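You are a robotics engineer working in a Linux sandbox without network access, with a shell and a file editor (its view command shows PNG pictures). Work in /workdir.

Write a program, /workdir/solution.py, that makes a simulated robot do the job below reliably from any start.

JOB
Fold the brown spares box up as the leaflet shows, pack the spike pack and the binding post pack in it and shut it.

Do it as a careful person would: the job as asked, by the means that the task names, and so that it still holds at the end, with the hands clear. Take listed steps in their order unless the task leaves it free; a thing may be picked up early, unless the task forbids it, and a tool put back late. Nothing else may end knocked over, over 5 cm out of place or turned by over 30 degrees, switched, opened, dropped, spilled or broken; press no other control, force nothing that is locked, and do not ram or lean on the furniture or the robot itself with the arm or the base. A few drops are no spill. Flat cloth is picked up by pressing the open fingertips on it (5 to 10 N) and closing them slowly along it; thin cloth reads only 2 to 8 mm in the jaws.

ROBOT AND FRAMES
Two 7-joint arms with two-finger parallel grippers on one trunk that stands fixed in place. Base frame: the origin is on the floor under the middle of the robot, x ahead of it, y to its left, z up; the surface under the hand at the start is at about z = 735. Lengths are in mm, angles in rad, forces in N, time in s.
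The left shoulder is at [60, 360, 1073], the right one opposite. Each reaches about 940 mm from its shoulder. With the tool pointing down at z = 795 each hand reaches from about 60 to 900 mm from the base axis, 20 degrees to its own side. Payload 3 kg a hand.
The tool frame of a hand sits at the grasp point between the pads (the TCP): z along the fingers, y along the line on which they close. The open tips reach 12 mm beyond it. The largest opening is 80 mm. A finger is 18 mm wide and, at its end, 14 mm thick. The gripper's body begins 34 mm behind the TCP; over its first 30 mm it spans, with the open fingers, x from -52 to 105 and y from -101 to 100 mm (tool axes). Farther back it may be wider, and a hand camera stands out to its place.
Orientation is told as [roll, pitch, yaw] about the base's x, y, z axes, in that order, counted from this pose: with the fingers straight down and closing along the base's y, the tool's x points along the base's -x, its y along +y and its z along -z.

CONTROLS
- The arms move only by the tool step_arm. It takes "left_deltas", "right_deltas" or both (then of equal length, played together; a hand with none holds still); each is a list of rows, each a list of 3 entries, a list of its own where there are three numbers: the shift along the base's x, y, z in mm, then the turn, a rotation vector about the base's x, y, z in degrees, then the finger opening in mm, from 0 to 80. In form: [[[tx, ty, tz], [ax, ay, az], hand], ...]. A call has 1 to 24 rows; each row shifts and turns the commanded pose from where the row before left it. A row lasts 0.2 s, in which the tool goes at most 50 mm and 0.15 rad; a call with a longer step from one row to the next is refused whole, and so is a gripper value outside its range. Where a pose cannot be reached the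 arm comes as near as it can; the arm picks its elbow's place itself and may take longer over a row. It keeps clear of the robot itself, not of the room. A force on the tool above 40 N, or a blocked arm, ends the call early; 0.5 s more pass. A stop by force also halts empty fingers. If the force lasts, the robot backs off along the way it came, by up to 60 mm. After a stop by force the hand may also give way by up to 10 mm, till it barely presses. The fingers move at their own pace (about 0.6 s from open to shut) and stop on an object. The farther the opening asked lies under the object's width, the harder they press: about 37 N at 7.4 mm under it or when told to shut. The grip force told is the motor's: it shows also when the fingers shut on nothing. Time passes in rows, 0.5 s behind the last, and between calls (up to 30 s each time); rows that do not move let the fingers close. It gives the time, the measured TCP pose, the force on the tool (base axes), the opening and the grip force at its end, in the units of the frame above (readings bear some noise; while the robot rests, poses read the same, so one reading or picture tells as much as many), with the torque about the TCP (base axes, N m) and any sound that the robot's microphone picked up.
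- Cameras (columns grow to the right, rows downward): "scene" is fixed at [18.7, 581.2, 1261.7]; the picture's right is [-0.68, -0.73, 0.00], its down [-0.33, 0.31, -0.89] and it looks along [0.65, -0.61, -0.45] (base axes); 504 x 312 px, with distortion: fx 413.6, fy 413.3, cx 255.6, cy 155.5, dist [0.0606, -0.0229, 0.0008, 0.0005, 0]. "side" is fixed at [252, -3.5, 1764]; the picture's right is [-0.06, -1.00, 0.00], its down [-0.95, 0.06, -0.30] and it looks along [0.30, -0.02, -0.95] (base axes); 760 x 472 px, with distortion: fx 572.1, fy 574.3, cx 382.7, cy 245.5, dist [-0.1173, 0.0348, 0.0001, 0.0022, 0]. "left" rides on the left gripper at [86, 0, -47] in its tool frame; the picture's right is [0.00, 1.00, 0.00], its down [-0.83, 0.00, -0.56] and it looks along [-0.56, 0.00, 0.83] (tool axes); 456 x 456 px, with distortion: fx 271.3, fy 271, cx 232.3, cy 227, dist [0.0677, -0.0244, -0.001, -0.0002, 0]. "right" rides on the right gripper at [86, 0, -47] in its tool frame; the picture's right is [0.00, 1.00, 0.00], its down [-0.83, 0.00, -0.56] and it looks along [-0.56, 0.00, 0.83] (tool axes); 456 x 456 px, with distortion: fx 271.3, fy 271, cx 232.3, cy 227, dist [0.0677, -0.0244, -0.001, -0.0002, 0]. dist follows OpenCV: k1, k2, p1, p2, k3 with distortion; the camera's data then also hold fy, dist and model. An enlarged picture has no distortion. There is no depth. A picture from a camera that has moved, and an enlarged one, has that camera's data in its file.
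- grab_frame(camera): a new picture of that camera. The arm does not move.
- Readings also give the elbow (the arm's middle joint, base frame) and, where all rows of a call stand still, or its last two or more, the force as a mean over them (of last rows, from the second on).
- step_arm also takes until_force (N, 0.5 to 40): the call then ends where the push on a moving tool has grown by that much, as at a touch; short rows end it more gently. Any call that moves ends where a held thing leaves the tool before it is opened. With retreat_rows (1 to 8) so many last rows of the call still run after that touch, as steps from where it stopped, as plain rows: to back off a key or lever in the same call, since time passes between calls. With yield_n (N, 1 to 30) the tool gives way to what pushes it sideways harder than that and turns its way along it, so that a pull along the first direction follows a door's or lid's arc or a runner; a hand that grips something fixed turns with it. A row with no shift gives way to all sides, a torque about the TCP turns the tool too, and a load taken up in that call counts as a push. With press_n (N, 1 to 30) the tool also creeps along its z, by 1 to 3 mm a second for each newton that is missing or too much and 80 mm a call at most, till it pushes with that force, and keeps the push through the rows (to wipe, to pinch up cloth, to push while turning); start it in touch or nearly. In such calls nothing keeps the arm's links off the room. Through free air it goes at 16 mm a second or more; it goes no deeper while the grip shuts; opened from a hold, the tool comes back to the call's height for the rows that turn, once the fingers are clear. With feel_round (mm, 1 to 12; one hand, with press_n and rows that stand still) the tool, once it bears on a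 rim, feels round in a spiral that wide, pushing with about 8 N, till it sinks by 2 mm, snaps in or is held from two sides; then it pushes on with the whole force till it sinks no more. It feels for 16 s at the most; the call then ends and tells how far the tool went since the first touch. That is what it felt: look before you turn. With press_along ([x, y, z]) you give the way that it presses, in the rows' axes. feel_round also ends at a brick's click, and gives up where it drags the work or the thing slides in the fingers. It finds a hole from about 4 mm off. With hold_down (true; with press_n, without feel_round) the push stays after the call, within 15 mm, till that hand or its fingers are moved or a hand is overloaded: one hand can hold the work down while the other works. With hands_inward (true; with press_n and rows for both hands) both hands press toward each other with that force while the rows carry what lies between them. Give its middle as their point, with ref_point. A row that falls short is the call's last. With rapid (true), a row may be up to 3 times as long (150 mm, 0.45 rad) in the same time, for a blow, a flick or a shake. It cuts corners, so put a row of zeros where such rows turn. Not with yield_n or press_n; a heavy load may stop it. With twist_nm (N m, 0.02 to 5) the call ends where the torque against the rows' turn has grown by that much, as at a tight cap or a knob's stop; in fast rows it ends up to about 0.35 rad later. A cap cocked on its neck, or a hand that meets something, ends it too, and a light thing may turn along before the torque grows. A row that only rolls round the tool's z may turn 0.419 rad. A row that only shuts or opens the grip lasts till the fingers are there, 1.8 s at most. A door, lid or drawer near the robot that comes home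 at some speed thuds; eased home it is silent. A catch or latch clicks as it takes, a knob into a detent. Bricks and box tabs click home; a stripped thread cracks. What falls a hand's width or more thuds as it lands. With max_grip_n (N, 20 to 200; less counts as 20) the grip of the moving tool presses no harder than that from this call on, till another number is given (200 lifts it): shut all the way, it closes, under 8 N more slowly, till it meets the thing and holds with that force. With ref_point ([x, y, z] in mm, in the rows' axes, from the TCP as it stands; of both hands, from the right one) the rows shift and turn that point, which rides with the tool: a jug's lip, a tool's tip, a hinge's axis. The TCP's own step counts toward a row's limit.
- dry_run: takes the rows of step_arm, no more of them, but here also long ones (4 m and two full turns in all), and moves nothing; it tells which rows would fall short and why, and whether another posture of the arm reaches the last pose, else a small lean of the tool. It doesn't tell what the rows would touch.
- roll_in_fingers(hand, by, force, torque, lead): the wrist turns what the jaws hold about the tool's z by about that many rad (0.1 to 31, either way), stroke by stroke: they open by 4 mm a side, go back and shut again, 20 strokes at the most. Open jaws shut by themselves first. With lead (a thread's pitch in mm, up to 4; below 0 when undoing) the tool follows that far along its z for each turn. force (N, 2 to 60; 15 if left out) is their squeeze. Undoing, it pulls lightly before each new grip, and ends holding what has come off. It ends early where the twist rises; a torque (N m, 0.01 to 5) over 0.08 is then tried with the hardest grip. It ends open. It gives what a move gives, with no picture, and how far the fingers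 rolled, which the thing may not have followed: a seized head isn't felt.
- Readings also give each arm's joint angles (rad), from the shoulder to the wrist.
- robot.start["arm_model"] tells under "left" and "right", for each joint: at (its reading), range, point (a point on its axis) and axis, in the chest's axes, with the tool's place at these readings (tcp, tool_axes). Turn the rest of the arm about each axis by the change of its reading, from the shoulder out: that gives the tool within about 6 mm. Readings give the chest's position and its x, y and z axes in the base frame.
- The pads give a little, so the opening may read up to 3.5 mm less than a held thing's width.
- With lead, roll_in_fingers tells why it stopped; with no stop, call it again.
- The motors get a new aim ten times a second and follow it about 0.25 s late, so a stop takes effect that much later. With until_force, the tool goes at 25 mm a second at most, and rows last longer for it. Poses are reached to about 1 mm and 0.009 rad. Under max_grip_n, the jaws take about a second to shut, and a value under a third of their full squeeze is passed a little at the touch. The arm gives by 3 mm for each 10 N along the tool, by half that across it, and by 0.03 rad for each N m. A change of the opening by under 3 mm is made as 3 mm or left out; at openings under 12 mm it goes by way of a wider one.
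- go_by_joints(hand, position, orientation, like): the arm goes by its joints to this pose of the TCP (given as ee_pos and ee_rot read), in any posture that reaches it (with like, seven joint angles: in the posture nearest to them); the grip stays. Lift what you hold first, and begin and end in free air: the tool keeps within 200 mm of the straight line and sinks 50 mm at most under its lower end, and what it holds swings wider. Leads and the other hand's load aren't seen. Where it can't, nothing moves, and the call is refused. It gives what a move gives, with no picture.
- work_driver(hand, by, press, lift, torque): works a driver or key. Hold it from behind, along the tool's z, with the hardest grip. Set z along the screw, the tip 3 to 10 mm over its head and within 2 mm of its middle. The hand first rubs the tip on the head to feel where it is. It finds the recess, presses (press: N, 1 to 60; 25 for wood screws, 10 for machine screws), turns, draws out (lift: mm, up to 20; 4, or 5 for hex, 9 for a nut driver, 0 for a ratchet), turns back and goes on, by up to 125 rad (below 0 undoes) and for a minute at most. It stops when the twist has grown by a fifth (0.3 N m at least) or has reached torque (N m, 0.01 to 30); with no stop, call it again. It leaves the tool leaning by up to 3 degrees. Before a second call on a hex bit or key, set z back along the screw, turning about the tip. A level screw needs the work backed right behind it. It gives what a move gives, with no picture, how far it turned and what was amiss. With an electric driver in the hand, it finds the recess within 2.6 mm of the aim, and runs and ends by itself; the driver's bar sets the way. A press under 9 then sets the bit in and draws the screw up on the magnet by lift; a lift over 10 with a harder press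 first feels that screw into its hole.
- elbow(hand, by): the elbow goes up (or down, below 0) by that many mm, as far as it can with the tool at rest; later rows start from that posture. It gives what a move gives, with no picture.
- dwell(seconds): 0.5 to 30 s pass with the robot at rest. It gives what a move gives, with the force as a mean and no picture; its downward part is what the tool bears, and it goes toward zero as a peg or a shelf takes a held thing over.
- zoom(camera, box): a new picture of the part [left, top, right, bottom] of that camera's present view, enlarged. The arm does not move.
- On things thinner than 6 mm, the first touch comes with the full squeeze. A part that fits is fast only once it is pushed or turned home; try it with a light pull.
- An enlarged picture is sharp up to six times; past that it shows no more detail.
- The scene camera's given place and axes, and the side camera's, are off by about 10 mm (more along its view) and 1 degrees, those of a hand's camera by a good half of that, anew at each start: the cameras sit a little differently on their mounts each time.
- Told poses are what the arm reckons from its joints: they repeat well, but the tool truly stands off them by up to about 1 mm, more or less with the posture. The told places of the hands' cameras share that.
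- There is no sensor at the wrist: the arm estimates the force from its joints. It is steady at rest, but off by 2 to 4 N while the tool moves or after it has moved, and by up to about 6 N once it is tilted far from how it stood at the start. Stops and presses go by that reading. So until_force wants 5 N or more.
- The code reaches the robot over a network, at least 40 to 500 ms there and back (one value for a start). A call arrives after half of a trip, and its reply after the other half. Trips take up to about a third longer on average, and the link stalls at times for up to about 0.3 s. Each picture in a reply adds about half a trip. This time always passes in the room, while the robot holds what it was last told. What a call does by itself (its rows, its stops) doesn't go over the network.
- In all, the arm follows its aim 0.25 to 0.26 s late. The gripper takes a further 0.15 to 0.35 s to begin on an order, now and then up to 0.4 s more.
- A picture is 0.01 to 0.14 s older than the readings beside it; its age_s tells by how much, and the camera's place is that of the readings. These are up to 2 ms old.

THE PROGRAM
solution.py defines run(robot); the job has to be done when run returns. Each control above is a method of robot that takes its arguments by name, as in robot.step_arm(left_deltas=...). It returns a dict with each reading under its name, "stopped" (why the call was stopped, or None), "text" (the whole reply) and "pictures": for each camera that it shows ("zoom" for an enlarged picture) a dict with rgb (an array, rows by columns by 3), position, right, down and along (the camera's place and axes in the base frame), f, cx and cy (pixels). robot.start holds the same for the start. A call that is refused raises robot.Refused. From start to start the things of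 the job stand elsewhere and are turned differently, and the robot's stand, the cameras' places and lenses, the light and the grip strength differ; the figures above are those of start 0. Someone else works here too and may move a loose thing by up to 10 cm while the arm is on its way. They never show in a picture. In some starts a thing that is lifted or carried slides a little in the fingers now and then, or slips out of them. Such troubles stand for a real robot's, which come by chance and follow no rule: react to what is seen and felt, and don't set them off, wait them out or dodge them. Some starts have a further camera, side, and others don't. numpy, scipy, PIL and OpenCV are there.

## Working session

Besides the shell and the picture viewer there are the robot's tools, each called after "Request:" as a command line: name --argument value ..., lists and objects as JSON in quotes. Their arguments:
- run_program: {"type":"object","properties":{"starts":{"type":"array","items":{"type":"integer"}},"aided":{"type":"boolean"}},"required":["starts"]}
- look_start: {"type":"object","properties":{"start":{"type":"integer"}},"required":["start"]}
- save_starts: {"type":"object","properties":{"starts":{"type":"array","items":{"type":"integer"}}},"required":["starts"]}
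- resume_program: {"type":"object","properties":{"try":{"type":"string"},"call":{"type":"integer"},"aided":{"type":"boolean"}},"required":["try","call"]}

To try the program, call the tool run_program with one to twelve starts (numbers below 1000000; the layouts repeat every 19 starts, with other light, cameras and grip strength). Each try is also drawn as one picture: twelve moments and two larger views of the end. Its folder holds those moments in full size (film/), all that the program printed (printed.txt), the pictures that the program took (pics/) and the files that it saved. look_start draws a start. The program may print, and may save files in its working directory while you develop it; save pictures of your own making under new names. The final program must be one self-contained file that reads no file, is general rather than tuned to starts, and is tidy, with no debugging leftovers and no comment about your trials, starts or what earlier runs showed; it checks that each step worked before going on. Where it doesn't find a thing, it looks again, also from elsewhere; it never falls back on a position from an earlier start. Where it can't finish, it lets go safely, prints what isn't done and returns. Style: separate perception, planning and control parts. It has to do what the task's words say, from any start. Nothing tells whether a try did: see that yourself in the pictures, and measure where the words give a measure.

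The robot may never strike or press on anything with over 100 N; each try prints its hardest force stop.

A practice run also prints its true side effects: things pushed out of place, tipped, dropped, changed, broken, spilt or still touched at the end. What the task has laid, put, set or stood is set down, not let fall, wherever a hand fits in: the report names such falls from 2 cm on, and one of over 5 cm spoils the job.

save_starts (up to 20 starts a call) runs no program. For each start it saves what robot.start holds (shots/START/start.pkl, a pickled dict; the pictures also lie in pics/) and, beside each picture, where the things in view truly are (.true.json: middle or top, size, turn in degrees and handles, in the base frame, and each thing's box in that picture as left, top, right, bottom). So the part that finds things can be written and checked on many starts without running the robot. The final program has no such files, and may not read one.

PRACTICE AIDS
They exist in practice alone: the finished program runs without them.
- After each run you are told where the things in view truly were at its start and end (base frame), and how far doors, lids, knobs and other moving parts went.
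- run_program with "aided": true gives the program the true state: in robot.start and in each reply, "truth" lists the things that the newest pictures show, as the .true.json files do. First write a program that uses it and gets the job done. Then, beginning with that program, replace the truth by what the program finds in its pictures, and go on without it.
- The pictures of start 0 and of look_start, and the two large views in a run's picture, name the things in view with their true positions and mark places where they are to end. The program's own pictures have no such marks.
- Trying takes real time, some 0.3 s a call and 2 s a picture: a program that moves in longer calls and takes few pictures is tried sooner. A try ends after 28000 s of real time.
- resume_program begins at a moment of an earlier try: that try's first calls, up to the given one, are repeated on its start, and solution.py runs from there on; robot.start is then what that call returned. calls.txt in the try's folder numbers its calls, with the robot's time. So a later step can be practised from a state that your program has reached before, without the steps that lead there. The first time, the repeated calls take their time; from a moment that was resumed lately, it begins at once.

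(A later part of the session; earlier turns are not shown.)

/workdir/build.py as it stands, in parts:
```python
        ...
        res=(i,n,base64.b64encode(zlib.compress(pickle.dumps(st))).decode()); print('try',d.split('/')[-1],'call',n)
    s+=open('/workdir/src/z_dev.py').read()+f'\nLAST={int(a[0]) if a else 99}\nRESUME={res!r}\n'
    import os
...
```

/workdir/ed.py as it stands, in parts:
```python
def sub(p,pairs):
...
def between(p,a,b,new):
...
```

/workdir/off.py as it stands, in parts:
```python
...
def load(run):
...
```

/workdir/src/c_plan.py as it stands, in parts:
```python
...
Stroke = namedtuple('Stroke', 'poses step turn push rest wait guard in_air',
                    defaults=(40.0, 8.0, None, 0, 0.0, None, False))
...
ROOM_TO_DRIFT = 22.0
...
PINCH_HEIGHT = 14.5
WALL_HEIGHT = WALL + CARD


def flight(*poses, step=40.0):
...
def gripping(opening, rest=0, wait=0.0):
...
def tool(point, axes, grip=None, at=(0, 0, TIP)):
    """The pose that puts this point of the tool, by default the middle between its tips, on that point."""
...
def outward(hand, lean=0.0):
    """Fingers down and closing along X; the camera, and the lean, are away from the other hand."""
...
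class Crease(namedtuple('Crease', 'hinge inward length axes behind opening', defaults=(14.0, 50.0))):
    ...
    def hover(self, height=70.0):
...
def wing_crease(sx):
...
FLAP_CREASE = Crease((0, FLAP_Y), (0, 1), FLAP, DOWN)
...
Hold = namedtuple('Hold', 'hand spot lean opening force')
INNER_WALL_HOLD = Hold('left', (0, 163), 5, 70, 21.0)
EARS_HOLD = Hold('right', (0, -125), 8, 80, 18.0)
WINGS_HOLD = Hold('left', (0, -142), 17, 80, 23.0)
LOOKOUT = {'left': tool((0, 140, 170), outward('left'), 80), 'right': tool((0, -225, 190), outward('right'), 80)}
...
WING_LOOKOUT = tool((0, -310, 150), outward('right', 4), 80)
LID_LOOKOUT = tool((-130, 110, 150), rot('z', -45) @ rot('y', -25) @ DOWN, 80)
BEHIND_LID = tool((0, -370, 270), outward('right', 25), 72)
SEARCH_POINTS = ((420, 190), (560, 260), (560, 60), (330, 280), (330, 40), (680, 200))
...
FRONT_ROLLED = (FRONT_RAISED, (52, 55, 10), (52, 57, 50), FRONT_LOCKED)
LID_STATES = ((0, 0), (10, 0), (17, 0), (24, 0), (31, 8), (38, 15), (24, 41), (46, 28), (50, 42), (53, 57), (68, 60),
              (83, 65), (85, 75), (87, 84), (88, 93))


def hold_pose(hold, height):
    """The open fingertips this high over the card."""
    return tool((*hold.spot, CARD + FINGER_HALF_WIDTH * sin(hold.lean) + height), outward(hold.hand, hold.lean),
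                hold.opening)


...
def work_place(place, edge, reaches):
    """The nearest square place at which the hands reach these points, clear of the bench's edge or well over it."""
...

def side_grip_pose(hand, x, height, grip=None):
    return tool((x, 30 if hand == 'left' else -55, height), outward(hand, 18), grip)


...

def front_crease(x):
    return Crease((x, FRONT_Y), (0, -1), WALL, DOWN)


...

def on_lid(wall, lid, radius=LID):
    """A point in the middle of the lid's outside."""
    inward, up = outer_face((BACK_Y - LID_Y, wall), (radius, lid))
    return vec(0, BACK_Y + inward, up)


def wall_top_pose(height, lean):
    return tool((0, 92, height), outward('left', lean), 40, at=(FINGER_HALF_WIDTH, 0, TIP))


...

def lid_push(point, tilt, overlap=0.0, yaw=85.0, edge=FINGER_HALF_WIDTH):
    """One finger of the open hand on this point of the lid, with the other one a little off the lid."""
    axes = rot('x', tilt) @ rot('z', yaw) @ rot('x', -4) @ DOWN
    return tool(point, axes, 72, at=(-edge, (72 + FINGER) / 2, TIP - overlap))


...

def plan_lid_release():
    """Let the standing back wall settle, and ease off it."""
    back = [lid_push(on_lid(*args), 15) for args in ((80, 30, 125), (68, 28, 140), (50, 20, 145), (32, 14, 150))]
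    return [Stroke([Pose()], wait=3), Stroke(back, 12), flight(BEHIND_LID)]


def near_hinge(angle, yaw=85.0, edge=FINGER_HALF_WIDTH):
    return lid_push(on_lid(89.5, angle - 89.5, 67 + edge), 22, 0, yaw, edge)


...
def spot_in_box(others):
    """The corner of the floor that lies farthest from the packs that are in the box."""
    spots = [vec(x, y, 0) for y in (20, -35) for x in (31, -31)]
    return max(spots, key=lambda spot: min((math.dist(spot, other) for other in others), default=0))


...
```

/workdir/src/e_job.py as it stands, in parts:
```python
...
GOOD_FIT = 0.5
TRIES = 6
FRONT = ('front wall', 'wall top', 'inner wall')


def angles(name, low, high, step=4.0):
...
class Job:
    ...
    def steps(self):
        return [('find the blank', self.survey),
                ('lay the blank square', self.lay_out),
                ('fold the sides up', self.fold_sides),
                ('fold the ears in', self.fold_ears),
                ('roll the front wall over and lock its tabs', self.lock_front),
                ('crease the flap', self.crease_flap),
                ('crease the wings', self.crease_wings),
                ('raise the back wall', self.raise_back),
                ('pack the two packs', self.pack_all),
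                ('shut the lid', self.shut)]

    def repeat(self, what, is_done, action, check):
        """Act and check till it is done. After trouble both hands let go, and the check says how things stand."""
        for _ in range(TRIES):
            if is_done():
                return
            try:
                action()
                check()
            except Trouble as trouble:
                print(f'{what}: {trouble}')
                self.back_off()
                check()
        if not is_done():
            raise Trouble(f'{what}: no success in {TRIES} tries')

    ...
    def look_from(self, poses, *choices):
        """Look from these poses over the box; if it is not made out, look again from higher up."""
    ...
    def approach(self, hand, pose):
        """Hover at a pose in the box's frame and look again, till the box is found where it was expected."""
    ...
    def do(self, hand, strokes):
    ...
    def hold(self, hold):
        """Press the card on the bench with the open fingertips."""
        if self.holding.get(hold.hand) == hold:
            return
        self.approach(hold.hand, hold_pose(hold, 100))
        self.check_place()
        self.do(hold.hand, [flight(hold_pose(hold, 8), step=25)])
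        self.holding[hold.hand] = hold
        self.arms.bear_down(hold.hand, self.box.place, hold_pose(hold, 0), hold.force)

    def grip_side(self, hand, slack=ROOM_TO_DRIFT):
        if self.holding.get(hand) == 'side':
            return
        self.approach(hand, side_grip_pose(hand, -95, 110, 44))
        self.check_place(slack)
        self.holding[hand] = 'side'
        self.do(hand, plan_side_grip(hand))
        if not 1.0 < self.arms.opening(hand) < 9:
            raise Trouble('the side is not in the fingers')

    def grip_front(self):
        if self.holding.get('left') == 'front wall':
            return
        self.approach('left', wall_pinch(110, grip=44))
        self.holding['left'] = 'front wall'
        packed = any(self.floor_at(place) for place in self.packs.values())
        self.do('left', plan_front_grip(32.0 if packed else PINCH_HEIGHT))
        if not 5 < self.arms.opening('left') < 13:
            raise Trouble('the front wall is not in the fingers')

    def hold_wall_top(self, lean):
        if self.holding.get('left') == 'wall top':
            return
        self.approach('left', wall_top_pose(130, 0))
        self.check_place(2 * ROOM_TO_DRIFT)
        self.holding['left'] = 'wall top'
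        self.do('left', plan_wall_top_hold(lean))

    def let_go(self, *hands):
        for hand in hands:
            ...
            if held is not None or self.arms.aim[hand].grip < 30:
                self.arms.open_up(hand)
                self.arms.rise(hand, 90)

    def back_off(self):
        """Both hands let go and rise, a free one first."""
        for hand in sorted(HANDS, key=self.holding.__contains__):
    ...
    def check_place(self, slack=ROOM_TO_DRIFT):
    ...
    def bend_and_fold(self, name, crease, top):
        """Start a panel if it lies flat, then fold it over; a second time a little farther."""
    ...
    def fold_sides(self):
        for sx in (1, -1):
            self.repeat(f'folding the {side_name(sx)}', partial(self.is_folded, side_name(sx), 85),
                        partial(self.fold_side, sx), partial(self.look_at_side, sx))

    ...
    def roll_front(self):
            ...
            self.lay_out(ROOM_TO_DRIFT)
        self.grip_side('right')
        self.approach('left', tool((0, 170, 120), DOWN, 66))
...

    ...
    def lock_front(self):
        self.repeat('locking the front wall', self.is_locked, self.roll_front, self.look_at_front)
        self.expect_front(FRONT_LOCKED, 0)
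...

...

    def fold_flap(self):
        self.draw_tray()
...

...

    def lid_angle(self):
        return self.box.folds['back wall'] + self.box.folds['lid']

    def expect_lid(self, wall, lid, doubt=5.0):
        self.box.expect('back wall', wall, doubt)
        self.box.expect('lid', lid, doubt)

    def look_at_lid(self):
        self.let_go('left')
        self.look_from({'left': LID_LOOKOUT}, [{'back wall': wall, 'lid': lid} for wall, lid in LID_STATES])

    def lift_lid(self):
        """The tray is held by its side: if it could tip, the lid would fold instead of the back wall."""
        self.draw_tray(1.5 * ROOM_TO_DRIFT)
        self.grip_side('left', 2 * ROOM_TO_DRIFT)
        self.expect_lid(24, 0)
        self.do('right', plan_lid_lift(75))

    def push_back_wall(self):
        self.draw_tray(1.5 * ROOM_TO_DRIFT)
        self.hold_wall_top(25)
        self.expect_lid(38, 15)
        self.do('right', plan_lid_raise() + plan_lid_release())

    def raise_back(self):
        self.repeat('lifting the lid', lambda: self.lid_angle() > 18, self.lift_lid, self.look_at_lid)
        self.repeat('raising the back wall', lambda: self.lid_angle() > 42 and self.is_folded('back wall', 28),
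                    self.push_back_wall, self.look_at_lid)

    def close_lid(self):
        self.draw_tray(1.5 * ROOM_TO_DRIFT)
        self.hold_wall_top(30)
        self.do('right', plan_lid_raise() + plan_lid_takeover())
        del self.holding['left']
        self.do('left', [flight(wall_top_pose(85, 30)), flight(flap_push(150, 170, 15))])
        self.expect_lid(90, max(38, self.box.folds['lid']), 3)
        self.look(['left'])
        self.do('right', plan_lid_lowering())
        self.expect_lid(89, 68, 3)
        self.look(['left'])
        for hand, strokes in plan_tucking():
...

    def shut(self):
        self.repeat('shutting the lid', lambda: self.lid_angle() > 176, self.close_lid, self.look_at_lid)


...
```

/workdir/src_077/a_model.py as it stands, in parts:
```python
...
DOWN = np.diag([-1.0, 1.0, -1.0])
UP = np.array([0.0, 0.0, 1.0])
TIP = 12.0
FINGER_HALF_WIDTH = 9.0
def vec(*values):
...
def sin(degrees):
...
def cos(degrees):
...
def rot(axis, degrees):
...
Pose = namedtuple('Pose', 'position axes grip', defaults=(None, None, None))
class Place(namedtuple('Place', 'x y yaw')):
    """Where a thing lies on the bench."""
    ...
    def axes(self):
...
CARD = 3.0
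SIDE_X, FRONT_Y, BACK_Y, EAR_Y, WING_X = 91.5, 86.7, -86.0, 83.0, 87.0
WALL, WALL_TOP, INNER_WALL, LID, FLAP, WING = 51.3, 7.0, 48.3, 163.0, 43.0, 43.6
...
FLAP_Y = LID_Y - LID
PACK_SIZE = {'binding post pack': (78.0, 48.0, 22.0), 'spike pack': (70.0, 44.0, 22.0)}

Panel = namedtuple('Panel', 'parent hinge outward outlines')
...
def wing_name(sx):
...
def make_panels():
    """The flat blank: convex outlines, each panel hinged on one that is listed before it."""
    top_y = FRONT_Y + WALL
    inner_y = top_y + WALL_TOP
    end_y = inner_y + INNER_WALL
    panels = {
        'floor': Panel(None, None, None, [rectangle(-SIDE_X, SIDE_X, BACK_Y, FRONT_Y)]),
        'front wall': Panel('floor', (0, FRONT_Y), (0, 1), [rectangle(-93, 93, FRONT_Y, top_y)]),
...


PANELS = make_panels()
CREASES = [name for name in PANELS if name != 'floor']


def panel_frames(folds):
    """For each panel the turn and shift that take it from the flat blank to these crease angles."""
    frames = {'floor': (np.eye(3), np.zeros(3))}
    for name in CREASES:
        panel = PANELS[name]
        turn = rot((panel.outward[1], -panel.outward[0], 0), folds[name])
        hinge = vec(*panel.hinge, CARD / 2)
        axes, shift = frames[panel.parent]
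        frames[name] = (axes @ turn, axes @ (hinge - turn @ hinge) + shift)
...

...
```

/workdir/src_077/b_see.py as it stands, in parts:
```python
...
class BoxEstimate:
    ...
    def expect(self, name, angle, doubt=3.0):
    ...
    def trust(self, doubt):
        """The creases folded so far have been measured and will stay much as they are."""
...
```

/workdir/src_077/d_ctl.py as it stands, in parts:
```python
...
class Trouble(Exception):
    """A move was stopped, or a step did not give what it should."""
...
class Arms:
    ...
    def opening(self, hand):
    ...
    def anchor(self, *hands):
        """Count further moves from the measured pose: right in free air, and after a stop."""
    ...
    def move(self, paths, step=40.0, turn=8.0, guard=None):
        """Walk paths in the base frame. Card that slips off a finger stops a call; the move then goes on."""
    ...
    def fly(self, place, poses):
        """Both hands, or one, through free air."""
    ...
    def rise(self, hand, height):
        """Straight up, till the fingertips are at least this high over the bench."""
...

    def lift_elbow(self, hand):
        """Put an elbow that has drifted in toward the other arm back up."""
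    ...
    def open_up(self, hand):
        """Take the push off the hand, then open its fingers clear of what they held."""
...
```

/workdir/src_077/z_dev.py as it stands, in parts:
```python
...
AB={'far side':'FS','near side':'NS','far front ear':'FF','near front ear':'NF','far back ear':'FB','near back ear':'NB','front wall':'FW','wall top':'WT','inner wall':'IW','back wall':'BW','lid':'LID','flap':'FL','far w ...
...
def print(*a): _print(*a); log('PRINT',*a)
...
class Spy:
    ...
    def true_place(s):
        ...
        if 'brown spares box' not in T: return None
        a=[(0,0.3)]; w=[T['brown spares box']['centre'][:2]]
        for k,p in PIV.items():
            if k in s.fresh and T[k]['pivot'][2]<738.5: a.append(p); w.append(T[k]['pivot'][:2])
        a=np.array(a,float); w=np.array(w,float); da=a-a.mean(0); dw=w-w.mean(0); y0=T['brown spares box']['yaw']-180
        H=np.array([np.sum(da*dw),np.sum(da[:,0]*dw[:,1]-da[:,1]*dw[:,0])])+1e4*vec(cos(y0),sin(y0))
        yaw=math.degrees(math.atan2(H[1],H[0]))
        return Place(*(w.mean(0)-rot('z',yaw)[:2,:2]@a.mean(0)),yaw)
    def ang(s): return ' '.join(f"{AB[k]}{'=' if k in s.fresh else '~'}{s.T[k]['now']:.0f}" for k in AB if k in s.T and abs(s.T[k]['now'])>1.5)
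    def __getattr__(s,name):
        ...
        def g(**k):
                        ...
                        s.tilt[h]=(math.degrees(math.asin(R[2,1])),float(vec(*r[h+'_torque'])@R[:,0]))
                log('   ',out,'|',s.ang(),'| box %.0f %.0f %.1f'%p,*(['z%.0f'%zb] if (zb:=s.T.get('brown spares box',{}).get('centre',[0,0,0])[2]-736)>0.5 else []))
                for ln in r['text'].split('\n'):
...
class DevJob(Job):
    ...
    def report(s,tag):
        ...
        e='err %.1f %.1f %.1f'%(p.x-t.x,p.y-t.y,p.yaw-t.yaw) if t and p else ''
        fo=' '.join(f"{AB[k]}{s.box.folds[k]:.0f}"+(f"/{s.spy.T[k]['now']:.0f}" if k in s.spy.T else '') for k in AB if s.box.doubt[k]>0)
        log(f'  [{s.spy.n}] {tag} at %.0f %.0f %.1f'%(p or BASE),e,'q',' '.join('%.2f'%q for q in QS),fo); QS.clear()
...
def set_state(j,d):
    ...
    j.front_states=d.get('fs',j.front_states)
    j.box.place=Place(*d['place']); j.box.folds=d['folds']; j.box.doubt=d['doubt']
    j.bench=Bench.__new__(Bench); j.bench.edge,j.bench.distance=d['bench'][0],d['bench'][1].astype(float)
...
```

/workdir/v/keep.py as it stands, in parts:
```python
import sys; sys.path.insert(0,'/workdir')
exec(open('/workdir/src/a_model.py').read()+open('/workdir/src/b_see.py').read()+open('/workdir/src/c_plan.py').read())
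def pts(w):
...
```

```bash
cd /workdir && cp -r src src_080_oldorder && python3 - <<'EOF'
from ed import *
sub('a_model.py',[
("PACK_SIZE = {'binding post pack': (78.0, 48.0, 22.0), 'spike pack': (70.0, 44.0, 22.0)}","PACK_SIZE = {'spike pack': (70.0, 44.0, 22.0), 'binding post pack': (78.0, 48.0, 22.0)}"),
('''    """The flat blank: convex outlines, each panel hinged on one that is listed before it."""''',
 '''    """The flat blank: convex outlines, each panel hinged on one that is listed before it.

    The floor is hinged on the bench, so that the tray can be tipped onto its back wall."""'''),
("'floor': Panel(None, None, None, [","'floor': Panel('bench', (0, BACK_Y), (0, 1), ["),
("CREASES = [name for name in PANELS if name != 'floor']\n",""),
("""    frames = {'floor': (np.eye(3), np.zeros(3))}
    for name in CREASES:
        panel = PANELS[name]
""","""    frames = {}
    for name, panel in PANELS.items():
"""),
("axes, shift = frames[panel.parent]","axes, shift = frames.get(panel.parent, (np.eye(3), np.zeros(3)))"),
])
s=open('src/b_see.py').read().replace('CREASES','PANELS'); open('src/b_see.py','w').write(s)
sub('c_plan.py',[
("WALL_HEIGHT = WALL + CARD\n","WALL_HEIGHT = WALL + CARD\nTRAY_LENGTH = FRONT_Y - BACK_Y + CARD\n"),
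("Hold('left', (0, 163), 5, 70, 21.0)","Hold('left', (0, 163, CARD), 5, 70, 21.0)"),
("Hold('right', (0, -125), 8, 80, 18.0)","Hold('right', (0, -125, CARD), 8, 80, 18.0)"),
("WINGS_HOLD = Hold('left', (0, -142), 17, 80, 23.0)","STANDING_HOLD = Hold('left', (0, -120, TRAY_LENGTH), 30, 80, 23.0)"),
("BEHIND_LID = tool(","BEFORE_TRAY = tool((0, 290, 250), outward('left'), 80)\nBEHIND_LID = tool("),
("""LID_STATES = ((0, 0), (10, 0), (17, 0), (24, 0), (31, 8), (38, 15), (24, 41), (46, 28), (50, 42), (53, 57), (68, 60),
              (83, 65), (85, 75), (87, 84), (88, 93))
""","""TRAY_STATES = [(tilt, wall, 0) for wall in range(0, 91, 10) for tilt in {0, wall}]
LID_STATES = [(0, wall, lid) for wall, lid in ((45, 0), (55, 0), (52, 14), (50, 28), (50, 42), (53, 57), (68, 60),
                                               (83, 65), (85, 75), (87, 84), (88, 93))]
"""),
("""    return tool((*hold.spot, CARD + FINGER_HALF_WIDTH * sin(hold.lean) + height), outward(hold.hand, hold.lean),
                hold.opening)""","""    return tool(hold.spot + (FINGER_HALF_WIDTH * sin(hold.lean) + height) * UP, outward(hold.hand, hold.lean),
                hold.opening)"""),
("for y in (20, -35) for x","for y in (20, -31) for x"),
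])
between('c_plan.py','def side_grip_pose(','def front_crease(','''def side_grip_pose(x, height, grip=None):
    return tool((x, -55, height), outward('right', 18), grip)


def plan_side_grip():
    """Take the near side and bear down on it."""
    at = side_grip_pose
    return [flight(at(-95, 85, 44), at(-95, 40), step=25), Stroke([at(-SIDE_X, 28)], 8),
            gripping(16, rest=3), gripping(0, rest=5), Stroke([at(-SIDE_X, 23)], 3, rest=2)]


''')
between('c_plan.py','def on_lid(','def on_lid(','''def tray_pose(tilt, height=20.0, grip=None):
    """Across the front wall, at this height over the floor, with the tray tipped about the back wall's crease."""
    turn, hinge = rot('x', tilt), vec(0, BACK_Y, CARD / 2)
    return tool(hinge + turn @ (vec(0, EAR_Y, height) - hinge), turn @ DOWN, grip)


def plan_tray_grip(tilt):
    return [flight(tray_pose(tilt, 65, 44), step=25), Stroke([tray_pose(tilt)], 8, guard=14),
            gripping(16, rest=2), gripping(0, rest=2)]


def plan_tipping(tilt, goal):
    """Turn the tray about the back wall's crease; the bench keeps the back wall and the lid level."""
    return [Stroke([tray_pose(tilt)], 6, 1),
            Stroke([tray_pose(angle) for angle in np.linspace(tilt, goal, 16)[1:]], 10, 3.1, rest=2)]


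''')
between('c_plan.py','def wall_top_pose(','def lid_push(','''def wall_top_pose(height, lean=30.0):
    return tool((0, 92, height), outward('left', lean), 40, at=(FINGER_HALF_WIDTH, 0, TIP))


def plan_wall_top_hold():
    return [flight(wall_top_pose(110), wall_top_pose(60), step=25), Stroke([wall_top_pose(48)], 3)]


''')
between('c_plan.py','def plan_lid_release(','def near_hinge(','')
sub('d_ctl.py',[
("    def lift_elbow(self, hand):",'''    def withdraw(self, hand, distance):
        """Back along the fingers."""
        aim = self.aim[hand]
        self.move({hand: [Pose(aim.position - distance * aim.axes[:, 2])]}, 10)
        self.anchor(hand)

    def lift_elbow(self, hand):''')])
sub('e_job.py',[
("TRIES = 6\n","TRIES = 6\nFOLDING_TRIES = 12\n"),
("FRONT = ('front wall', 'wall top', 'inner wall')\n","FRONT = ('front wall', 'wall top', 'inner wall')\nBACK = ('floor', 'back wall', 'lid')\n"),
("""                ('crease the flap', self.crease_flap),
                ('crease the wings', self.crease_wings),
                ('raise the back wall', self.raise_back),
""","""                ('fold the back wall up', self.fold_back),
                ('fold the flap and the wings', self.fold_lid_rims),
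                ('set the tray on its floor', self.level_tray),
"""),
("def repeat(self, what, is_done, action, check):","def repeat(self, what, is_done, action, check, tries=TRIES):"),
("""        for _ in range(TRIES):
            if is_done():""","""        for _ in range(tries):
            if is_done():"""),
("no success in {TRIES} tries","no success in {tries} tries"),
("""        self.check_place()
        self.do(hold.hand, [flight(hold_pose(hold, 8), step=25)])
""","""        self.check_place()
        self.press(hold)

    def press(self, hold):
        self.do(hold.hand, [flight(hold_pose(hold, 8), step=25)])
"""),
("""                self.arms.open_up(hand)
                self.arms.rise(hand, 90)
""","""                self.arms.open_up(hand)
                if held in ('tray', STANDING_HOLD):
                    self.arms.withdraw(hand, 80)
                self.arms.rise(hand, 90)
"""),
("partial(self.fold_side, sx), partial(self.look_at_side, sx))","partial(self.fold_side, sx), partial(self.look_at_side, sx), FOLDING_TRIES)"),
("self.grip_side('right')","self.grip_side()"),
("self.repeat('locking the front wall', self.is_locked, self.roll_front, self.look_at_front)","self.repeat('locking the front wall', self.is_locked, self.roll_front, self.look_at_front, FOLDING_TRIES)"),
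])
between('e_job.py','    def grip_side(','    def grip_front(','''    def grip_side(self):
        if self.holding.get('right') == 'side':
            return
        self.approach('right', side_grip_pose(-95, 110, 44))
        self.check_place()
        self.holding['right'] = 'side'
        self.do('right', plan_side_grip())
        if not 1.0 < self.arms.opening('right') < 9:
            raise Trouble('the side is not in the fingers')

''')
between('e_job.py','    def hold_wall_top(','    def let_go(','''    def grip_tray(self):
        """The right hand takes the front wall, however far the tray is tipped."""
        self.let_go('right')
        self.arms.rise('right', 150)
        if self.is_standing():
            self.do('right', [flight(tray_pose(90, 260, 44))])
        else:
            self.let_go('left')
            self.do('left', [flight(BEFORE_TRAY)])
            self.do('right', [flight(tray_pose(self.box.folds['floor'], 260, 44))])
            self.approach('right', tray_pose(self.box.folds['floor'], 120, 44))
        self.holding['right'] = 'tray'
        self.do('right', plan_tray_grip(self.box.folds['floor']))
        self.check_wall_grip('right')

    def check_wall_grip(self, hand):
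        if not 5 < self.arms.opening(hand) < 13:
            raise Trouble('the front wall is not in the fingers')

    def hold_wall_top(self):
        self.approach('left', wall_top_pose(130, 0))
        self.check_place(2 * ROOM_TO_DRIFT)
        self.holding['left'] = 'wall top'
        self.do('left', plan_wall_top_hold())

''')
sub('e_job.py',[("""        if not 5 < self.arms.opening('left') < 13:
            raise Trouble('the front wall is not in the fingers')

    def grip_tray""","""        self.check_wall_grip('left')

    def grip_tray""")])
between('e_job.py','    def fold_flap(self):','    def close_lid(','''    def lid_angle(self):
        return self.box.folds['back wall'] + self.box.folds['lid']

    def expect_back(self, folds, doubts):
        for name, angle, doubt in zip(BACK, folds, doubts):
            self.box.expect(name, angle, doubt)

    def look_at_back(self, states):
        self.let_go('left')
        self.arms.rise('right', 270)
        self.arms.fly(self.box.place, {'right': BEHIND_LID})
        self.box.doubt.update(dict.fromkeys(BACK, 5.0))
        self.look_from({'left': LID_LOOKOUT}, [dict(zip(BACK, state)) for state in states])
        if self.box.folds['floor'] < 7:
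            self.box.expect('floor', 0, 0)

    def is_standing(self):
        return self.holding.get('left') == STANDING_HOLD

    def tip_tray(self, goal):
        """Turn the tray by its front wall, in the place where the lid is worked on."""
        self.box.place = self.work_place()
        self.do('right', plan_tipping(self.box.folds['floor'], goal))
        self.check_wall_grip('right')

    def stand_tray(self):
        """Fold the back wall up by tipping the tray onto it: the lid stays on the bench, which backs its creases."""
        self.grip_tray()
        self.tip_tray(90)
        self.expect_back((90, 90, 0), (1, 1, 0))
        self.do('left', [flight(hold_pose(STANDING_HOLD, 70))])
        self.press(STANDING_HOLD)
        self.let_go('right')

    def look_at_rim(self, name):
        """Look at a wing or the flap; if the tray has been let go, at how that has come to rest."""
        if self.is_standing():
            self.box.doubt[name] = 5
            self.look_from({'right': WING_LOOKOUT}, angles(name, 0, 120))
        else:
            self.look_at_back(TRAY_STATES)

    def fold_back(self):
        self.repeat('folding the back wall up', self.is_standing, self.stand_tray, partial(self.look_at_rim, 'flap'))

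    def fold_rim(self, name, crease, top):
        if self.is_standing():
            self.check_place(1.5 * ROOM_TO_DRIFT)
            self.bend_and_fold(name, crease, top)
        else:
            self.stand_tray()

    def fold_lid_rims(self):
        """The flap is left to spring out, so that it will bear on the inner wall and keep the lid shut."""
        for name, crease, top, least in (('flap', FLAP_CREASE, 100, 46), (wing_name(-1), wing_crease(-1), 168, 86),
                                         (wing_name(1), wing_crease(1), 168, 86)):
            self.repeat(f'folding the {name}', partial(self.is_folded, name, least),
                        partial(self.fold_rim, name, crease, top), partial(self.look_at_rim, name), FOLDING_TRIES)
        self.box.trust(0.5)

    def set_tray_down(self):
        self.grip_tray()
        self.let_go('left')
        self.do('left', [flight(BEFORE_TRAY)])
        self.tip_tray(0)
        self.expect_back((0, 55, 0), (0, 5, 5))
        self.let_go('right')

    def level_tray(self):
        self.repeat('setting the tray down', lambda: self.box.folds['floor'] == 0, self.set_tray_down,
                    partial(self.look_at_back, TRAY_STATES))

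''')
sub('e_job.py',[
("self.hold_wall_top(30)","self.hold_wall_top()"),
("flight(wall_top_pose(85, 30))","flight(wall_top_pose(85))"),
("self.expect_lid(90, max(38, self.box.folds['lid']), 3)","self.expect_back((0, 90, max(38, self.box.folds['lid'])), (0, 3, 3))"),
("self.expect_lid(89, 68, 3)","self.expect_back((0, 89, 68), (0, 3, 3))"),
("self.close_lid, self.look_at_lid)","self.close_lid,\n                    partial(self.look_at_back, LID_STATES))"),
("""            self.look_from({'right': WING_LOOKOUT}, angles(name, 0, 120))""","""            self.look_from({'right': FLAP_CREASE.hover(130) if name == 'flap' else WING_LOOKOUT}, angles(name, 0, 120))"""),
])
sub('z_dev.py',[
("j.box.folds=d['folds']; j.box.doubt=d['doubt']","j.box.folds={'floor':0.0,**d['folds']}; j.box.doubt={'floor':0.0,**d['doubt']}"),
("""        a=[(0,0.3)]; w=[T['brown spares box']['centre'][:2]]
""","""        tipped=T['brown spares box']['centre'][2]>742
        a,w=([],[]) if tipped else ([(0,0.3)],[T['brown spares box']['centre'][:2]])
"""),
("""            if k in s.fresh and T[k]['pivot'][2]<738.5: a.append(p); w.append(T[k]['pivot'][:2])
""","""            if k in s.fresh and T[k]['pivot'][2]<(750 if tipped else 738.5) and (not tipped or p[1]<0): a.append(p); w.append(T[k]['pivot'][:2])
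        if tipped and len(a)<3: return getattr(s,'last_place',None) if 'last_place' in s.__dict__ else None
"""),
("+1e4*vec(cos(y0),sin(y0))","+(0 if tipped else 1e4)*vec(cos(y0),sin(y0))"),
("        return Place(*(w.mean(0)-rot('z',yaw)[:2,:2]@a.mean(0)),yaw)","        s.last_place=Place(*(w.mean(0)-rot('z',yaw)[:2,:2]@a.mean(0)),yaw); return s.last_place"),
("*(['z%.0f'%zb] if (zb:=s.T.get('brown spares box',{}).get('centre',[0,0,0])[2]-736)>0.5 else []))","*(['z%.0f'%zb,'hz%.1f'%(s.T.get('back wall',{}).get('pivot',[0,0,736])[2]-736.5)] if (zb:=s.T.get('brown spares box',{}).get('centre',[0,0,0])[2]-736)>1.5 else []))"),
("for k in AB if s.box.doubt[k]>0)","for k in AB if s.box.doubt[k]>0)+(' TILT%.0f'%s.box.folds['floor'] if s.box.folds['floor'] else '')"),
])
EOF
python3 build.py final && python3 -m pyflakes solution.py; python3 build.py resume 077_start119 5 7; for s in 116 126 114; do python3 -c "
import pickle; i,n,st=pickle.load(open('/workdir/runs/077_start$s/state5.pkl','rb')); print($s,n,st['place'],st['holding'])"; done
```

```text
try 077_start119 call 352
116 284 (np.float64(544.7813203703879), np.float64(-12.946322921664288), np.float64(-0.4486659191059018)) {}
126 254 (np.float64(582.799217995092), np.float64(-156.16138545131804), np.float64(0.09701142593219003)) {}
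114 201 (np.float64(592.3170206001411), np.float64(-82.34299483760276), np.float64(1.244283293021425)) {}
python3.13: No module named pyflakes
```

```bash
cd /workdir && python3 build.py resume 077_start114 5 7
```

```text
try 077_start114 call 201
```

Request:
resume_program --try "077_start114" --call 201 --aided true

```text
start 114: the program ran to its end; ended at 741 s after 148 calls; force stops 0; side effects: none; picture: runs/080_start114/film.png
truly, at the start (base frame, mm): brown spares box middle [650.0, -81.0, 736.0], turned 177.0 degrees; spike pack middle [758.0, 241.0, 746.0], turned 121.0 degrees; brown spares box inside top [650.0, -83.0, 738.0], turned 177.0 degrees; binding post pack middle [526.0, 225.0, 746.0], turned 145.0 degrees; oak diffuser block middle [580.0, 545.0, 760.0], turned -85.0 degrees; brown spares box right back ear middle [526.0, -186.0, 736.0], turned to 0.0 degrees (shut 90.0, open 0.0); brown spares box right lid wing middle [530.0, -297.0, 736.0], turned to 0.0 degrees (shut 90.0, open 0.0); brown spares box inner wall middle [660.0, 88.0, 736.0], turned to -0.0 degrees (shut 90.0, open 0.0); brown spares box back wall middle [643.0, -193.0, 736.0], turned to -0.0 degrees (shut 90.0, open 0.0); cherry diffuser block middle [705.0, 545.0, 775.0], turned -86.0 degrees; brown spares box right side middle [533.0, -74.0, 736.0], turned to 0.0 degrees (shut 90.0, open 0.0); brown spares box lid middle [637.0, -300.0, 736.0], turned to 0.0 degrees (shut 90.0, open 0.0); brown spares box wall top middle [658.0, 60.0, 736.0], turned to -0.0 degrees (shut 90.0, open 0.0); brown spares box right front ear middle [540.0, 38.0, 736.0], turned to -0.0 degrees (shut 90.0, open 0.0); oak diffuser block middle [580.0, 625.0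, 780.0], turned -90.0 degrees; brown spares box front wall middle [656.0, 31.0, 736.0], turned to -0.0 degrees (shut 90.0, open 0.0)
truly, at the end (base frame, mm): brown spares box middle [593.0, -59.0, 736.0], turned 180.0 degrees; spike pack middle [758.0, 241.0, 746.0], turned 121.0 degrees; brown spares box inside top [593.0, -61.0, 738.0], turned 180.0 degrees; binding post pack middle [526.0, 225.0, 746.0], turned 145.0 degrees; brown spares box right front ear middle [531.0, 24.0, 762.0], turned to 89.6 degrees (shut 90.0, open 0.0); brown spares box wall top middle [593.0, 24.0, 788.0], turned to 87.4 degrees (shut 90.0, open 0.0); brown spares box lid flap middle [592.0, -317.0, 886.0], turned to 55.7 degrees (shut 90.0, open 0.0); brown spares box right side middle [501.0, -59.0, 762.0], turned to 89.3 degrees (shut 90.0, open 0.0); brown spares box front wall middle [593.0, 28.0, 762.0], turned to 89.4 degrees (shut 90.0, open 0.0); brown spares box inner wall middle [593.0, 20.0, 763.0], turned to 91.8 degrees (shut 90.0, open 0.0); brown spares box left front ear middle [656.0, 24.0, 762.0], turned to 89.6 degrees (shut 90.0, open 0.0); brown spares box right back ear middle [529.0, -144.0, 762.0], turned to 86.8 degrees (shut 90.0, open 0.0); brown spares box lid middle [592.0, -252.0, 816.0], turned to -1.3 degrees (shut 90.0, open 0.0); brown spares box left lid wing middle [679.0, -243.0, 834.0], turned to 90.3 degrees (shut 90.0, open 0.0); brown spares box left side middle [685.0, -60.0, 762.0], turned to 89.2 degrees (shut 90.0, open 0.0); brown spares box right lid wing middle [486.0, -251.0, 823.0], turned to 16.0 degrees (shut 90.0, open 0.0)
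truly, parts that move: brown spares box right back ear turns from 90 (shut) to 0 (open) degrees: 0 at the start, -70.9 to 147.9 on the way, 86.8 at the end; brown spares box right lid wing turns from 90 (shut) to 0 (open) degrees: 0 at the start, 0 to 35.7 on the way, 16 at the end; brown spares box inner wall turns from 90 (shut) to 0 (open) degrees: -0 at the start, -0.4 to 110.9 on the way, 91.8 at the end; brown spares box back wall turns from 90 (shut) to 0 (open) degrees: -0 at the start, -1.4 to 91.5 on the way, 37.7 at the end; brown spares box right side turns from 90 (shut) to 0 (open) degrees: 0 at the start, 0 to 160.1 on the way, 89.3 at the end; brown spares box lid turns from 90 (shut) to 0 (open) degrees: 0 at the start, -1.4 to 9.3 on the way, -1.3 at the end; brown spares box wall top turns from 90 (shut) to 0 (open) degrees: -0 at the start, -1.5 to 98.1 on the way, 87.4 at the end; brown spares box right front ear turns from 90 (shut) to 0 (open) degrees: -0 at the start, -70.6 to 145.2 on the way, 89.6 at the end
folding the near wing: the box is not where and how it was expected
```

```bash
cd /workdir && python3 sh.py 080_start114 201 320 BW,LID,FL,NWG,FWG | cut -c1-140 | grep -v "^pack"
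```

```text
[202] 424s R(-93,-58,90.6) F-0,1,0 w51 g0 | | box 592 -81 2.0
[203] 425s R(-93,-58,91.6) F-1,0,0 w51 g0 | | box 592 -81 2.0
[204] 426s R(-93,-58,150.5) F1,-1,1 w51 g0 | | box 592 -81 2.0
[205] 428s L(4,288,249.4) F-2,-1,-0 w80 g0 | | box 592 -81 2.0
[206] 431s R(3,81,260.0) F-1,-1,2 w46 g0 | | box 592 -81 2.1
[207] 433s R(1,82,120.1) F-1,1,1 w46 g0 | | box 592 -81 2.2
[208] LOOK r at 591 -80 2.0 err -0.9 0.4 -0.2 q 1.00
[209] 434s R(-1,84,65.3) F-0,0,-0 w46 g0 | | box 592 -81 2.2
[210] 437s R(-1,83,19.7) F-0,-1,1 w46 g0 | | box 592 -81 2.0
[211] 439s R(-1,83,19.6) F-0,-1,1 w16 g0 | | box 592 -81 2.0
[212] 441s R(-1,84,19.5) F-0,-1,1 w9 g23 | | box 592 -82 2.0
[213] 442s R(-1,84,19.4) F0,0,1 w9 g24 | | box 593 -63 0.0
[214] 448s R(1,-41,168.2) F-0,-1,2 w10 g24 | BW=68 | box 591 -74 0.8 z82 hz1.5
[215] 450s R(0,-96,172.8) F-1,-2,7 w9 g23 | BW=88 | box 591 -72 0.7 z87 hz-0.5
[216] 453s L(-2,-110,250.3) F-1,-1,0 w80 g0 | BW=88 | box 591 -72 0.7 z87 hz-0.5
[217] 454s L(0,-111,188.6) F-1,-1,1 w80 g0 | BW=88 | box 591 -72 0.7 z87 hz-0.5
[218] 457s L(-0,-110,181.2) F-1,-2,25 w80 g0 | BW=88 | box 591 -72 0.7 z87 hz-0.5
[219] 460s R(1,-98,171.8) F-2,-2,-1 w33 g0 | BW=88 | box 591 -72 0.7 z87 hz-0.5
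[220] 462s R(0,-177,171.7) F-3,-1,-0 w33 g0 | BW=88 | box 593 -72 0.0 z87 hz-0.5
[221] 465s R(-3,-312,129.9) F1,-1,1 w57 g0 | BW=88 | box 592 -72 0.5 z87 hz-0.5
[222] LOOK r at 591 -71 0.4 err -0.2 0.9 -0.1 q 0.92 0.92 BW90/88 FL1/0 TILT90
[222] end of step at 591 -71 0.4 err -0.2 0.9 -0.1 q  BW90/88 FL1/0 TILT90
==== 6 fold the flap and the wings call 222
[223] 467s R(-0,-320,99.5) F1,-0,-1 w57 g0 | BW=88 | box 592 -71 0.4 z87 hz-0.5
[224] LOOK r at 591 -71 0.5 err -0.6 -0.0 0.1 q 0.94 BW90/88 FL-0/0 TILT90
[225] 469s R(0,-320,9.5) F-0,-0,1 w57 g0 | BW=88 | box 592 -71 0.4 z87 hz-0.5
[226] 471s R(1,-315,2.3) F-1,-2,2 w57 g0 | BW=88 | box 592 -71 0.4 z87 hz-0.5
[227] 472s R(0,-314,1.8) F1,-8,18 w57 g0 | BW=88 | box 592 -71 0.4 z87 hz-0.5
[228] 474s R(0,-315,1.8) F1,-10,18 w55 g15 | BW=88 | box 591 -71 0.5 z87 hz-0.5
[229] 478s R(-0,-311,15.3) F3,-11,14 w52 g3 | BW=88 FL=33 | box 591 -71 0.5 z87 hz-0.5
[230] 480s R(0,-322,20.9) F-0,-0,2 w51 g0 | BW=88 FL=12 | box 591 -71 0.5 z87 hz-0.5
[231] 482s R(-0,-322,21.9) F0,0,1 w71 g0 | BW=88 FL=12 | box 591 -71 0.5 z87 hz-0.5
[232] 483s R(0,-323,70.3) F0,-1,-1 w57 g0 | BW=88 FL=12 | box 591 -71 0.5 z87 hz-0.5
[233] LOOK r at 591 -71 0.5 err 0.1 -0.4 -0.0 q 0.86 BW90/88 FL11/12 TILT90
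[234] 485s R(-1,-326,17.6) F1,-0,1 w49 g0 | BW=88 FL=12 | box 591 -71 0.5 z87 hz-0.5
[235] 490s R(0,-284,37.3) F-1,-4,2 w49 g2 | BW=88 FL=79 | box 592 -70 0.5 z87 hz-0.5
[236] 492s R(0,-273,37.0) F1,-2,1 w49 g2 | BW=88 FL=97 | box 592 -70 0.5 z87 hz-0.5
[237] 494s R(0,-273,37.0) F1,-2,1 w49 g2 | BW=88 FL=97 | box 592 -70 0.5 z87 hz-0.5
[238] 502s L(-1,-111,180.8) F-2,-3,25 w80 g0 R(0,-273,37.0) F1,-2,2 w49 g1 | BW=88 FL=97 | box 592 -70 0.5 z87 hz-0.5
[239] 505s R(1,-318,71.2) F1,0,1 w49 g0 | BW=88 FL=56 | box 592 -70 0.5 z87 hz-0.5
[240] 506s R(0,-318,109.8) F1,-1,1 w49 g0 | BW=88 FL=56 | box 592 -70 0.5 z87 hz-0.5
[241] 508s R(0,-322,129.8) F1,-1,0 w57 g0 | BW=88 FL=56 | box 592 -70 0.3 z87 hz-0.5
[242] LOOK r at 592 -69 0.3 err -0.5 0.9 -0.0 q 0.98 0.98 BW90/88 FL54/56 TILT90
[243] 511s R(-109,-264,100.7) F-1,-0,0 w57 g0 | BW=88 FL=56 | box 593 -70 0.3 z87 hz-0.5
[244] LOOK r at 594 -68 0.2 err 0.9 1.7 -0.1 q 0.92 BW89/88 FL54/56 TILT91
[245] 513s R(-106,-264,8.2) F-0,-1,1 w57 g0 | BW=88 FL=56 | box 593 -70 0.3 z87 hz-0.5
[246] 515s R(-101,-263,2.2) F-3,-1,3 w57 g1 | BW=88 FL=56 | box 593 -70 0.3 z87 hz-0.5
[247] 516s R(-101,-263,1.8) F-7,-0,16 w57 g2 | BW=88 FL=56 | box 593 -70 0.3 z87 hz-0.5
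[248] 518s R(-102,-262,1.9) F-9,-1,17 w54 g11 | BW=88 FL=56 | box 592 -70 0.5 z87 hz-0.5
[249] 522s R(-98,-262,15.6) F-7,-0,11 w50 g0 | BW=88 FL=56 NWG=5 | box 592 -70 0.6 z87 hz-0.5
[250] 523s R(-110,-262,22.2) F1,1,1 w51 g0 | BW=88 FL=56 NWG=5 | box 592 -70 0.6 z87 hz-0.5
[251] 525s R(-110,-262,22.4) F1,1,1 w71 g0 | BW=88 FL=56 NWG=5 | box 592 -70 0.6 z87 hz-0.5
[252] 526s R(-110,-262,70.9) F-0,-1,0 w57 g0 | BW=88 FL=56 NWG=5 | box 592 -70 0.6 z87 hz-0.5
[253] LOOK r at 593 -68 0.7 err 0.7 1.8 0.0 q 0.92 BW90/88 FL54/56 NWG6/5 TILT90
[254] 528s R(-110,-262,109.9) F1,0,1 w57 g0 | BW=88 FL=56 NWG=5 | box 592 -70 0.6 z87 hz-0.5
[255] 529s R(1,-308,149.7) F-0,0,0 w80 g0 | BW=88 FL=56 NWG~5 | box 592 -70 0.8 z87 hz-0.5
[256] LOOK r at 593 -68 0.6 err 0.9 1.7 -0.2 q 0.94 0.94 BW89/88 FL54/56 NWG4/5 TILT89
[257] 531s R(-108,-264,99.6) F1,-2,0 w60 g0 | BW=88 FL=56 NWG=5 | box 592 -70 0.6 z87 hz-0.5
[258] LOOK r at 593 -68 0.6 err 0.2 2.0 -0.0 q 0.92 BW89/88 FL54/56 NWG6/5 TILT90
[259] 534s R(-106,-263,9.5) F1,-0,1 w57 g0 | BW=88 FL=56 NWG=5 | box 592 -70 0.7 z87 hz-0.5
[260] 535s R(-101,-263,1.9) F-2,0,4 w57 g1 | BW=88 FL=56 NWG=5 | box 592 -69 0.7 z87 hz-0.5
[261] 536s R(-101,-264,1.7) F-8,-1,19 w57 g0 | BW=88 FL=56 NWG=5 | box 592 -69 0.8 z87 hz-0.5
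[262] 538s R(-102,-264,2.0) F-9,-2,20 w54 g11 | BW=88 FL=56 NWG=8 | box 592 -69 0.8 z87 hz-0.5
[263] 541s R(-99,-263,15.1) F-8,-0,12 w51 g1 | BW=88 FL=56 NWG=36 | box 591 -69 1.2 z87 hz-0.5
[264] 543s R(-110,-263,20.7) F1,0,1 w51 g0 | BW=89 FL=56 NWG=14 | box 591 -69 1.2 z87 hz-0.5
[265] 545s R(-111,-263,21.0) F1,0,1 w71 g0 | BW=89 FL=56 NWG=14 | box 592 -69 1.1 z87 hz-0.5
[266] 546s R(-110,-264,69.4) F-0,-0,1 w57 g0 | BW=89 FL=56 NWG=14 | box 592 -69 1.1 z87 hz-0.5
[267] LOOK r at 593 -68 1.0 err 1.1 1.0 -0.1 q 0.91 BW89/89 FL54/56 NWG15/14 TILT90
[268] 549s R(-111,-264,18.6) F1,-0,0 w49 g0 | BW=89 FL=56 NWG=14 | box 592 -69 0.9 z87 hz-0.5
[269] 554s R(-71,-264,36.5) F-5,1,0 w50 g2 | BW=90 LID=9 FL=56 NWG=31 | box 592 -69 0.9 z87 hz-0.5
[270] 557s R(-105,-272,23.5) F-5,-3,1 w50 g2 | BW~90 LID=5 FL=56 NWG=31 | box 542 -45 24.1 z88 hz-0.5
[271] 562s R(-109,-273,10.2) F-6,-3,2 w50 g2 | BW~90 LID=2 FL=56 NWG=22 | box 532 -44 27.9 z89 hz-0.5
[272] 563s R(-109,-273,9.4) F-6,-4,2 w50 g2 | BW~90 LID=2 FL=56 NWG=21 | box 532 -43 28.1 z89 hz-0.5
[273] 572s L(-10,-148,179.5) F0,2,24 w80 g0 R(-109,-273,9.3) F-4,-4,1 w50 g1 | BW~90 LID=2 FL=56 NWG=21 | box 531 -44 28.3 z89 hz-0.5
[274] 576s R(-172,-237,71.1) F1,-0,-0 w49 g0 | BW=92 LID=2 FL~56 NWG=16 | box 530 -44 28.5 z89 hz1.5
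[275] 577s R(-172,-237,110.5) F0,-1,-1 w49 g0 | BW=92 LID=2 FL~56 NWG=16 | box 530 -44 28.5 z89 hz1.5
[276] 579s R(-100,-326,150.5) F-0,-1,1 w80 g0 | BW=92 LID~2 FL=56 NWG=16 | box 530 -44 28.6 z89 hz1.5
[277] LOOK r at 593 -68 1.0 err 62.6 -23.6 -27.6 q 0.19 0.19 0.23 0.27 0.27 BW89/92 FL54/56 NWG95/16 TILT90
[278] 582s L(-10,-147,181.1) F-3,1,5 w80 g1 | BW=91 LID~2 FL=56 NWG=16 | box 530 -44 28.6 z89 hz2.5
[279] 584s L(9,-91,248.1) F-1,-0,-0 w80 g0 | BW~91 FL=56 NWG=16 | box 534 -68 34.8 z50 hz2.5
[280] 586s R(-123,-292,268.6) F1,-0,0 w80 g0 | BW=36 FL~56 NWG=16 | box 534 -68 34.7 z50 hz-0.5
[281] 587s R(-156,-340,270.8) F-1,-0,1 w72 g0 | BW=36 FL~56 NWG=16 | box 534 -68 34.7 z50 hz-0.5
[282] 588s L(9,-92,271.9) F-1,-1,-1 w80 g0 | BW=36 FL=56 NWG=16 | box 533 -68 35.0 z50 hz-0.5
[283] 589s R(-157,-340,270.9) F-0,-0,1 w72 g0 | BW=36 FL=56 NWG=16 | box 533 -68 35.0 z50 hz-0.5
[284] 591s L(122,74,299.7) F-1,-0,1 w80 g0 R(-74,-217,299.4) F-1,-0,-1 w80 g0 | BW=36 FL=56 NWG=16 | box 533 -68 34.9 z50 hz-0.5
[286] LOOK lr at 593 -68 1.0 err 59.7 0.6 -33.9 q 0.05 0.09 0.06 0.13 0.15 BW89/36 FL54/56 NWG95/16 TILT90
PRINT folding the near wing: the box is not where and how it was expected
[287] 594s R(-156,-340,270.3) F-0,-0,-0 w72 g0 | BW~36 FL=56 NWG=16 | box 534 -68 34.8 z50 hz-0.5
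[288] 594s R(-156,-341,271.4) F-2,-1,-1 w72 g0 | BW~36 FL=56 NWG=16 | box 534 -68 34.8 z50 hz-0.5
[289] 595s R(-156,-341,270.0) F-2,-1,-0 w72 g0 | BW~36 FL=56 NWG=16 | box 534 -68 34.8 z50 hz-0.5
[290] 598s L(4,130,150.1) F-1,-0,2 w80 g0 | BW=36 FL=56 NWG=16 | box 533 -68 35.0 z50 hz-0.5
[291] LOOK l at 534 -70 34.7 err 1.0 -1.7 -0.3 q 0.62 0.99 BW41/36 LID0/-1 FL54/56 NWG95/16 TILT35
[292] 600s L(-1,288,250.1) F-1,-1,-1 w80 g0 | BW~36 FL=56 NWG=16 | box 534 -68 34.8 z50 hz-0.5
[293] 603s R(-2,-97,310.6) F-1,-1,0 w44 g0 | BW=36 FL~56 NWG=16 | box 534 -68 34.7 z50 hz-0.5
[294] 605s R(-2,-16,194.2) F-1,-0,1 w44 g0 | BW=36 FL~56 NWG=16 | box 534 -68 34.7 z50 hz-0.5
[295] LOOK r at 532 -69 34.8 err -1.7 -1.2 0.2 q 0.96 BW41/36 LID0/-1 FL54/56 NWG95/16 TILT35
[296] 607s R(-1,16,150.2) F-0,-0,0 w44 g0 | BW=36 FL~56 NWG=16 | box 534 -68 34.7 z50 hz-0.5
[297] 609s R(-2,43,113.6) F1,-0,1 w44 g0 | BW=36 FL~56 NWG=16 | box 534 -68 34.7 z50 hz-0.5
[298] 612s R(-2,43,113.6) F1,-0,1 w16 g0 | BW=36 FL~56 NWG=16 | box 534 -68 34.7 z50 hz-0.5
[299] 614s R(-1,44,113.9) F1,-1,1 w9 g23 | BW=36 FL~56 NWG=16 | box 533 -69 35.0 z50 hz-0.5
[300] 619s R(-1,44,113.6) F0,-0,2 w9 g23 | BW=36 FL~56 NWG=16 | box 575 -67 11.1 z49 hz-0.5
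[301] 622s R(-1,44,113.5) F0,-1,2 w9 g24 | BW=36 FL~56 NWG=16 | box 594 -63 -0.2 z49 hz-0.5
[302] 628s R(-2,-70,172.2) F-5,-2,5 w9 g23 | BW=78 FL~56 NWG=16 | box 594 -64 -0.5 z85 hz-0.5
[303] 630s R(-1,-102,172.2) F-2,-1,4 w9 g24 | BW=89 FL~56 NWG=16 | box 594 -64 -0.5 z87 hz-0.5
[304] 633s L(-2,-119,250.7) F-1,-1,1 w80 g0 | BW=89 FL~56 NWG=16 | box 594 -64 -0.5 z87 hz-0.5
[305] 634s L(-1,-119,188.8) F-1,-1,0 w80 g0 | BW=89 FL~56 NWG=16 | box 594 -64 -0.5 z87 hz-0.5
[306] 637s L(-2,-119,180.4) F-4,-3,23 w80 g0 | BW=90 FL~56 NWG=16 | box 594 -64 -0.5 z87 hz-0.5
[307] 639s R(-3,-103,172.1) F-2,-1,1 w33 g0 | BW=90 FL~56 NWG=16 | box 594 -63 -0.2 z87 hz-0.5
[308] 641s R(-2,-183,172.4) F-2,-2,0 w33 g0 | BW=90 FL=56 NWG~16 | box 593 -63 0.0 z87 hz-0.5
[309] 645s R(-0,-309,149.9) F1,-0,0 w80 g0 | BW=90 FL=56 NWG~16 | box 593 -63 0.0 z87 hz-0.5
[310] LOOK r at 594 -62 -0.2 err 1.2 0.7 -0.2 q 0.71 0.71 BW91/90 FL52/56 FWG-2/0 NWG86/16 TILT90
[311] 647s R(108,-265,99.8) F-1,-0,-0 w59 g0 | BW=90 FL=56 NWG~16 | box 593 -63 0.1 z87 hz-0.5
[312] LOOK r at 594 -60 -0.1 err 1.1 2.3 -0.2 q 0.94 BW90/90 FL53/56 FWG0/0 NWG86/16 TILT91
[313] 649s R(108,-263,9.5) F2,-1,2 w56 g0 | BW~90 FL=56 NWG~16 | box 592 -63 0.2 z87 hz-0.5
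[314] 651s R(102,-264,2.4) F3,-0,5 w56 g0 | BW=90 FL=56 NWG~16 | box 593 -63 0.1 z87 hz-0.5
[315] 653s R(102,-263,2.1) F10,-1,19 w58 g0 | BW=90 FL=56 NWG~16 | box 593 -63 -0.1 z87 hz-0.5
[316] 655s R(102,-263,2.1) F11,-1,17 w55 g13 | BW=90 FL=56 NWG~16 | box 593 -63 -0.1 z87 hz-0.5
[317] 658s R(99,-264,15.5) F13,-1,17 w52 g3 | BW=90 FL=56 FWG=32 NWG~16 | box 594 -62 -0.6 z87 hz-0.5
[318] 661s R(111,-263,20.5) F-1,0,1 w51 g0 | BW~90 FL=56 FWG=12 NWG~16 | box 593 -62 -0.5 z87 hz-0.5
[319] 662s R(111,-264,20.8) F-2,0,1 w71 g0 | BW~90 FL=56 FWG=12 NWG~16 | box 592 -62 -0.3 z87 hz-0.5
[320] 664s R(111,-264,69.3) F1,-0,2 w57 g0 | BW~90 FL=56 FWG=12 NWG~16 | box 592 -62 -0.3 z87 hz-0.5
```

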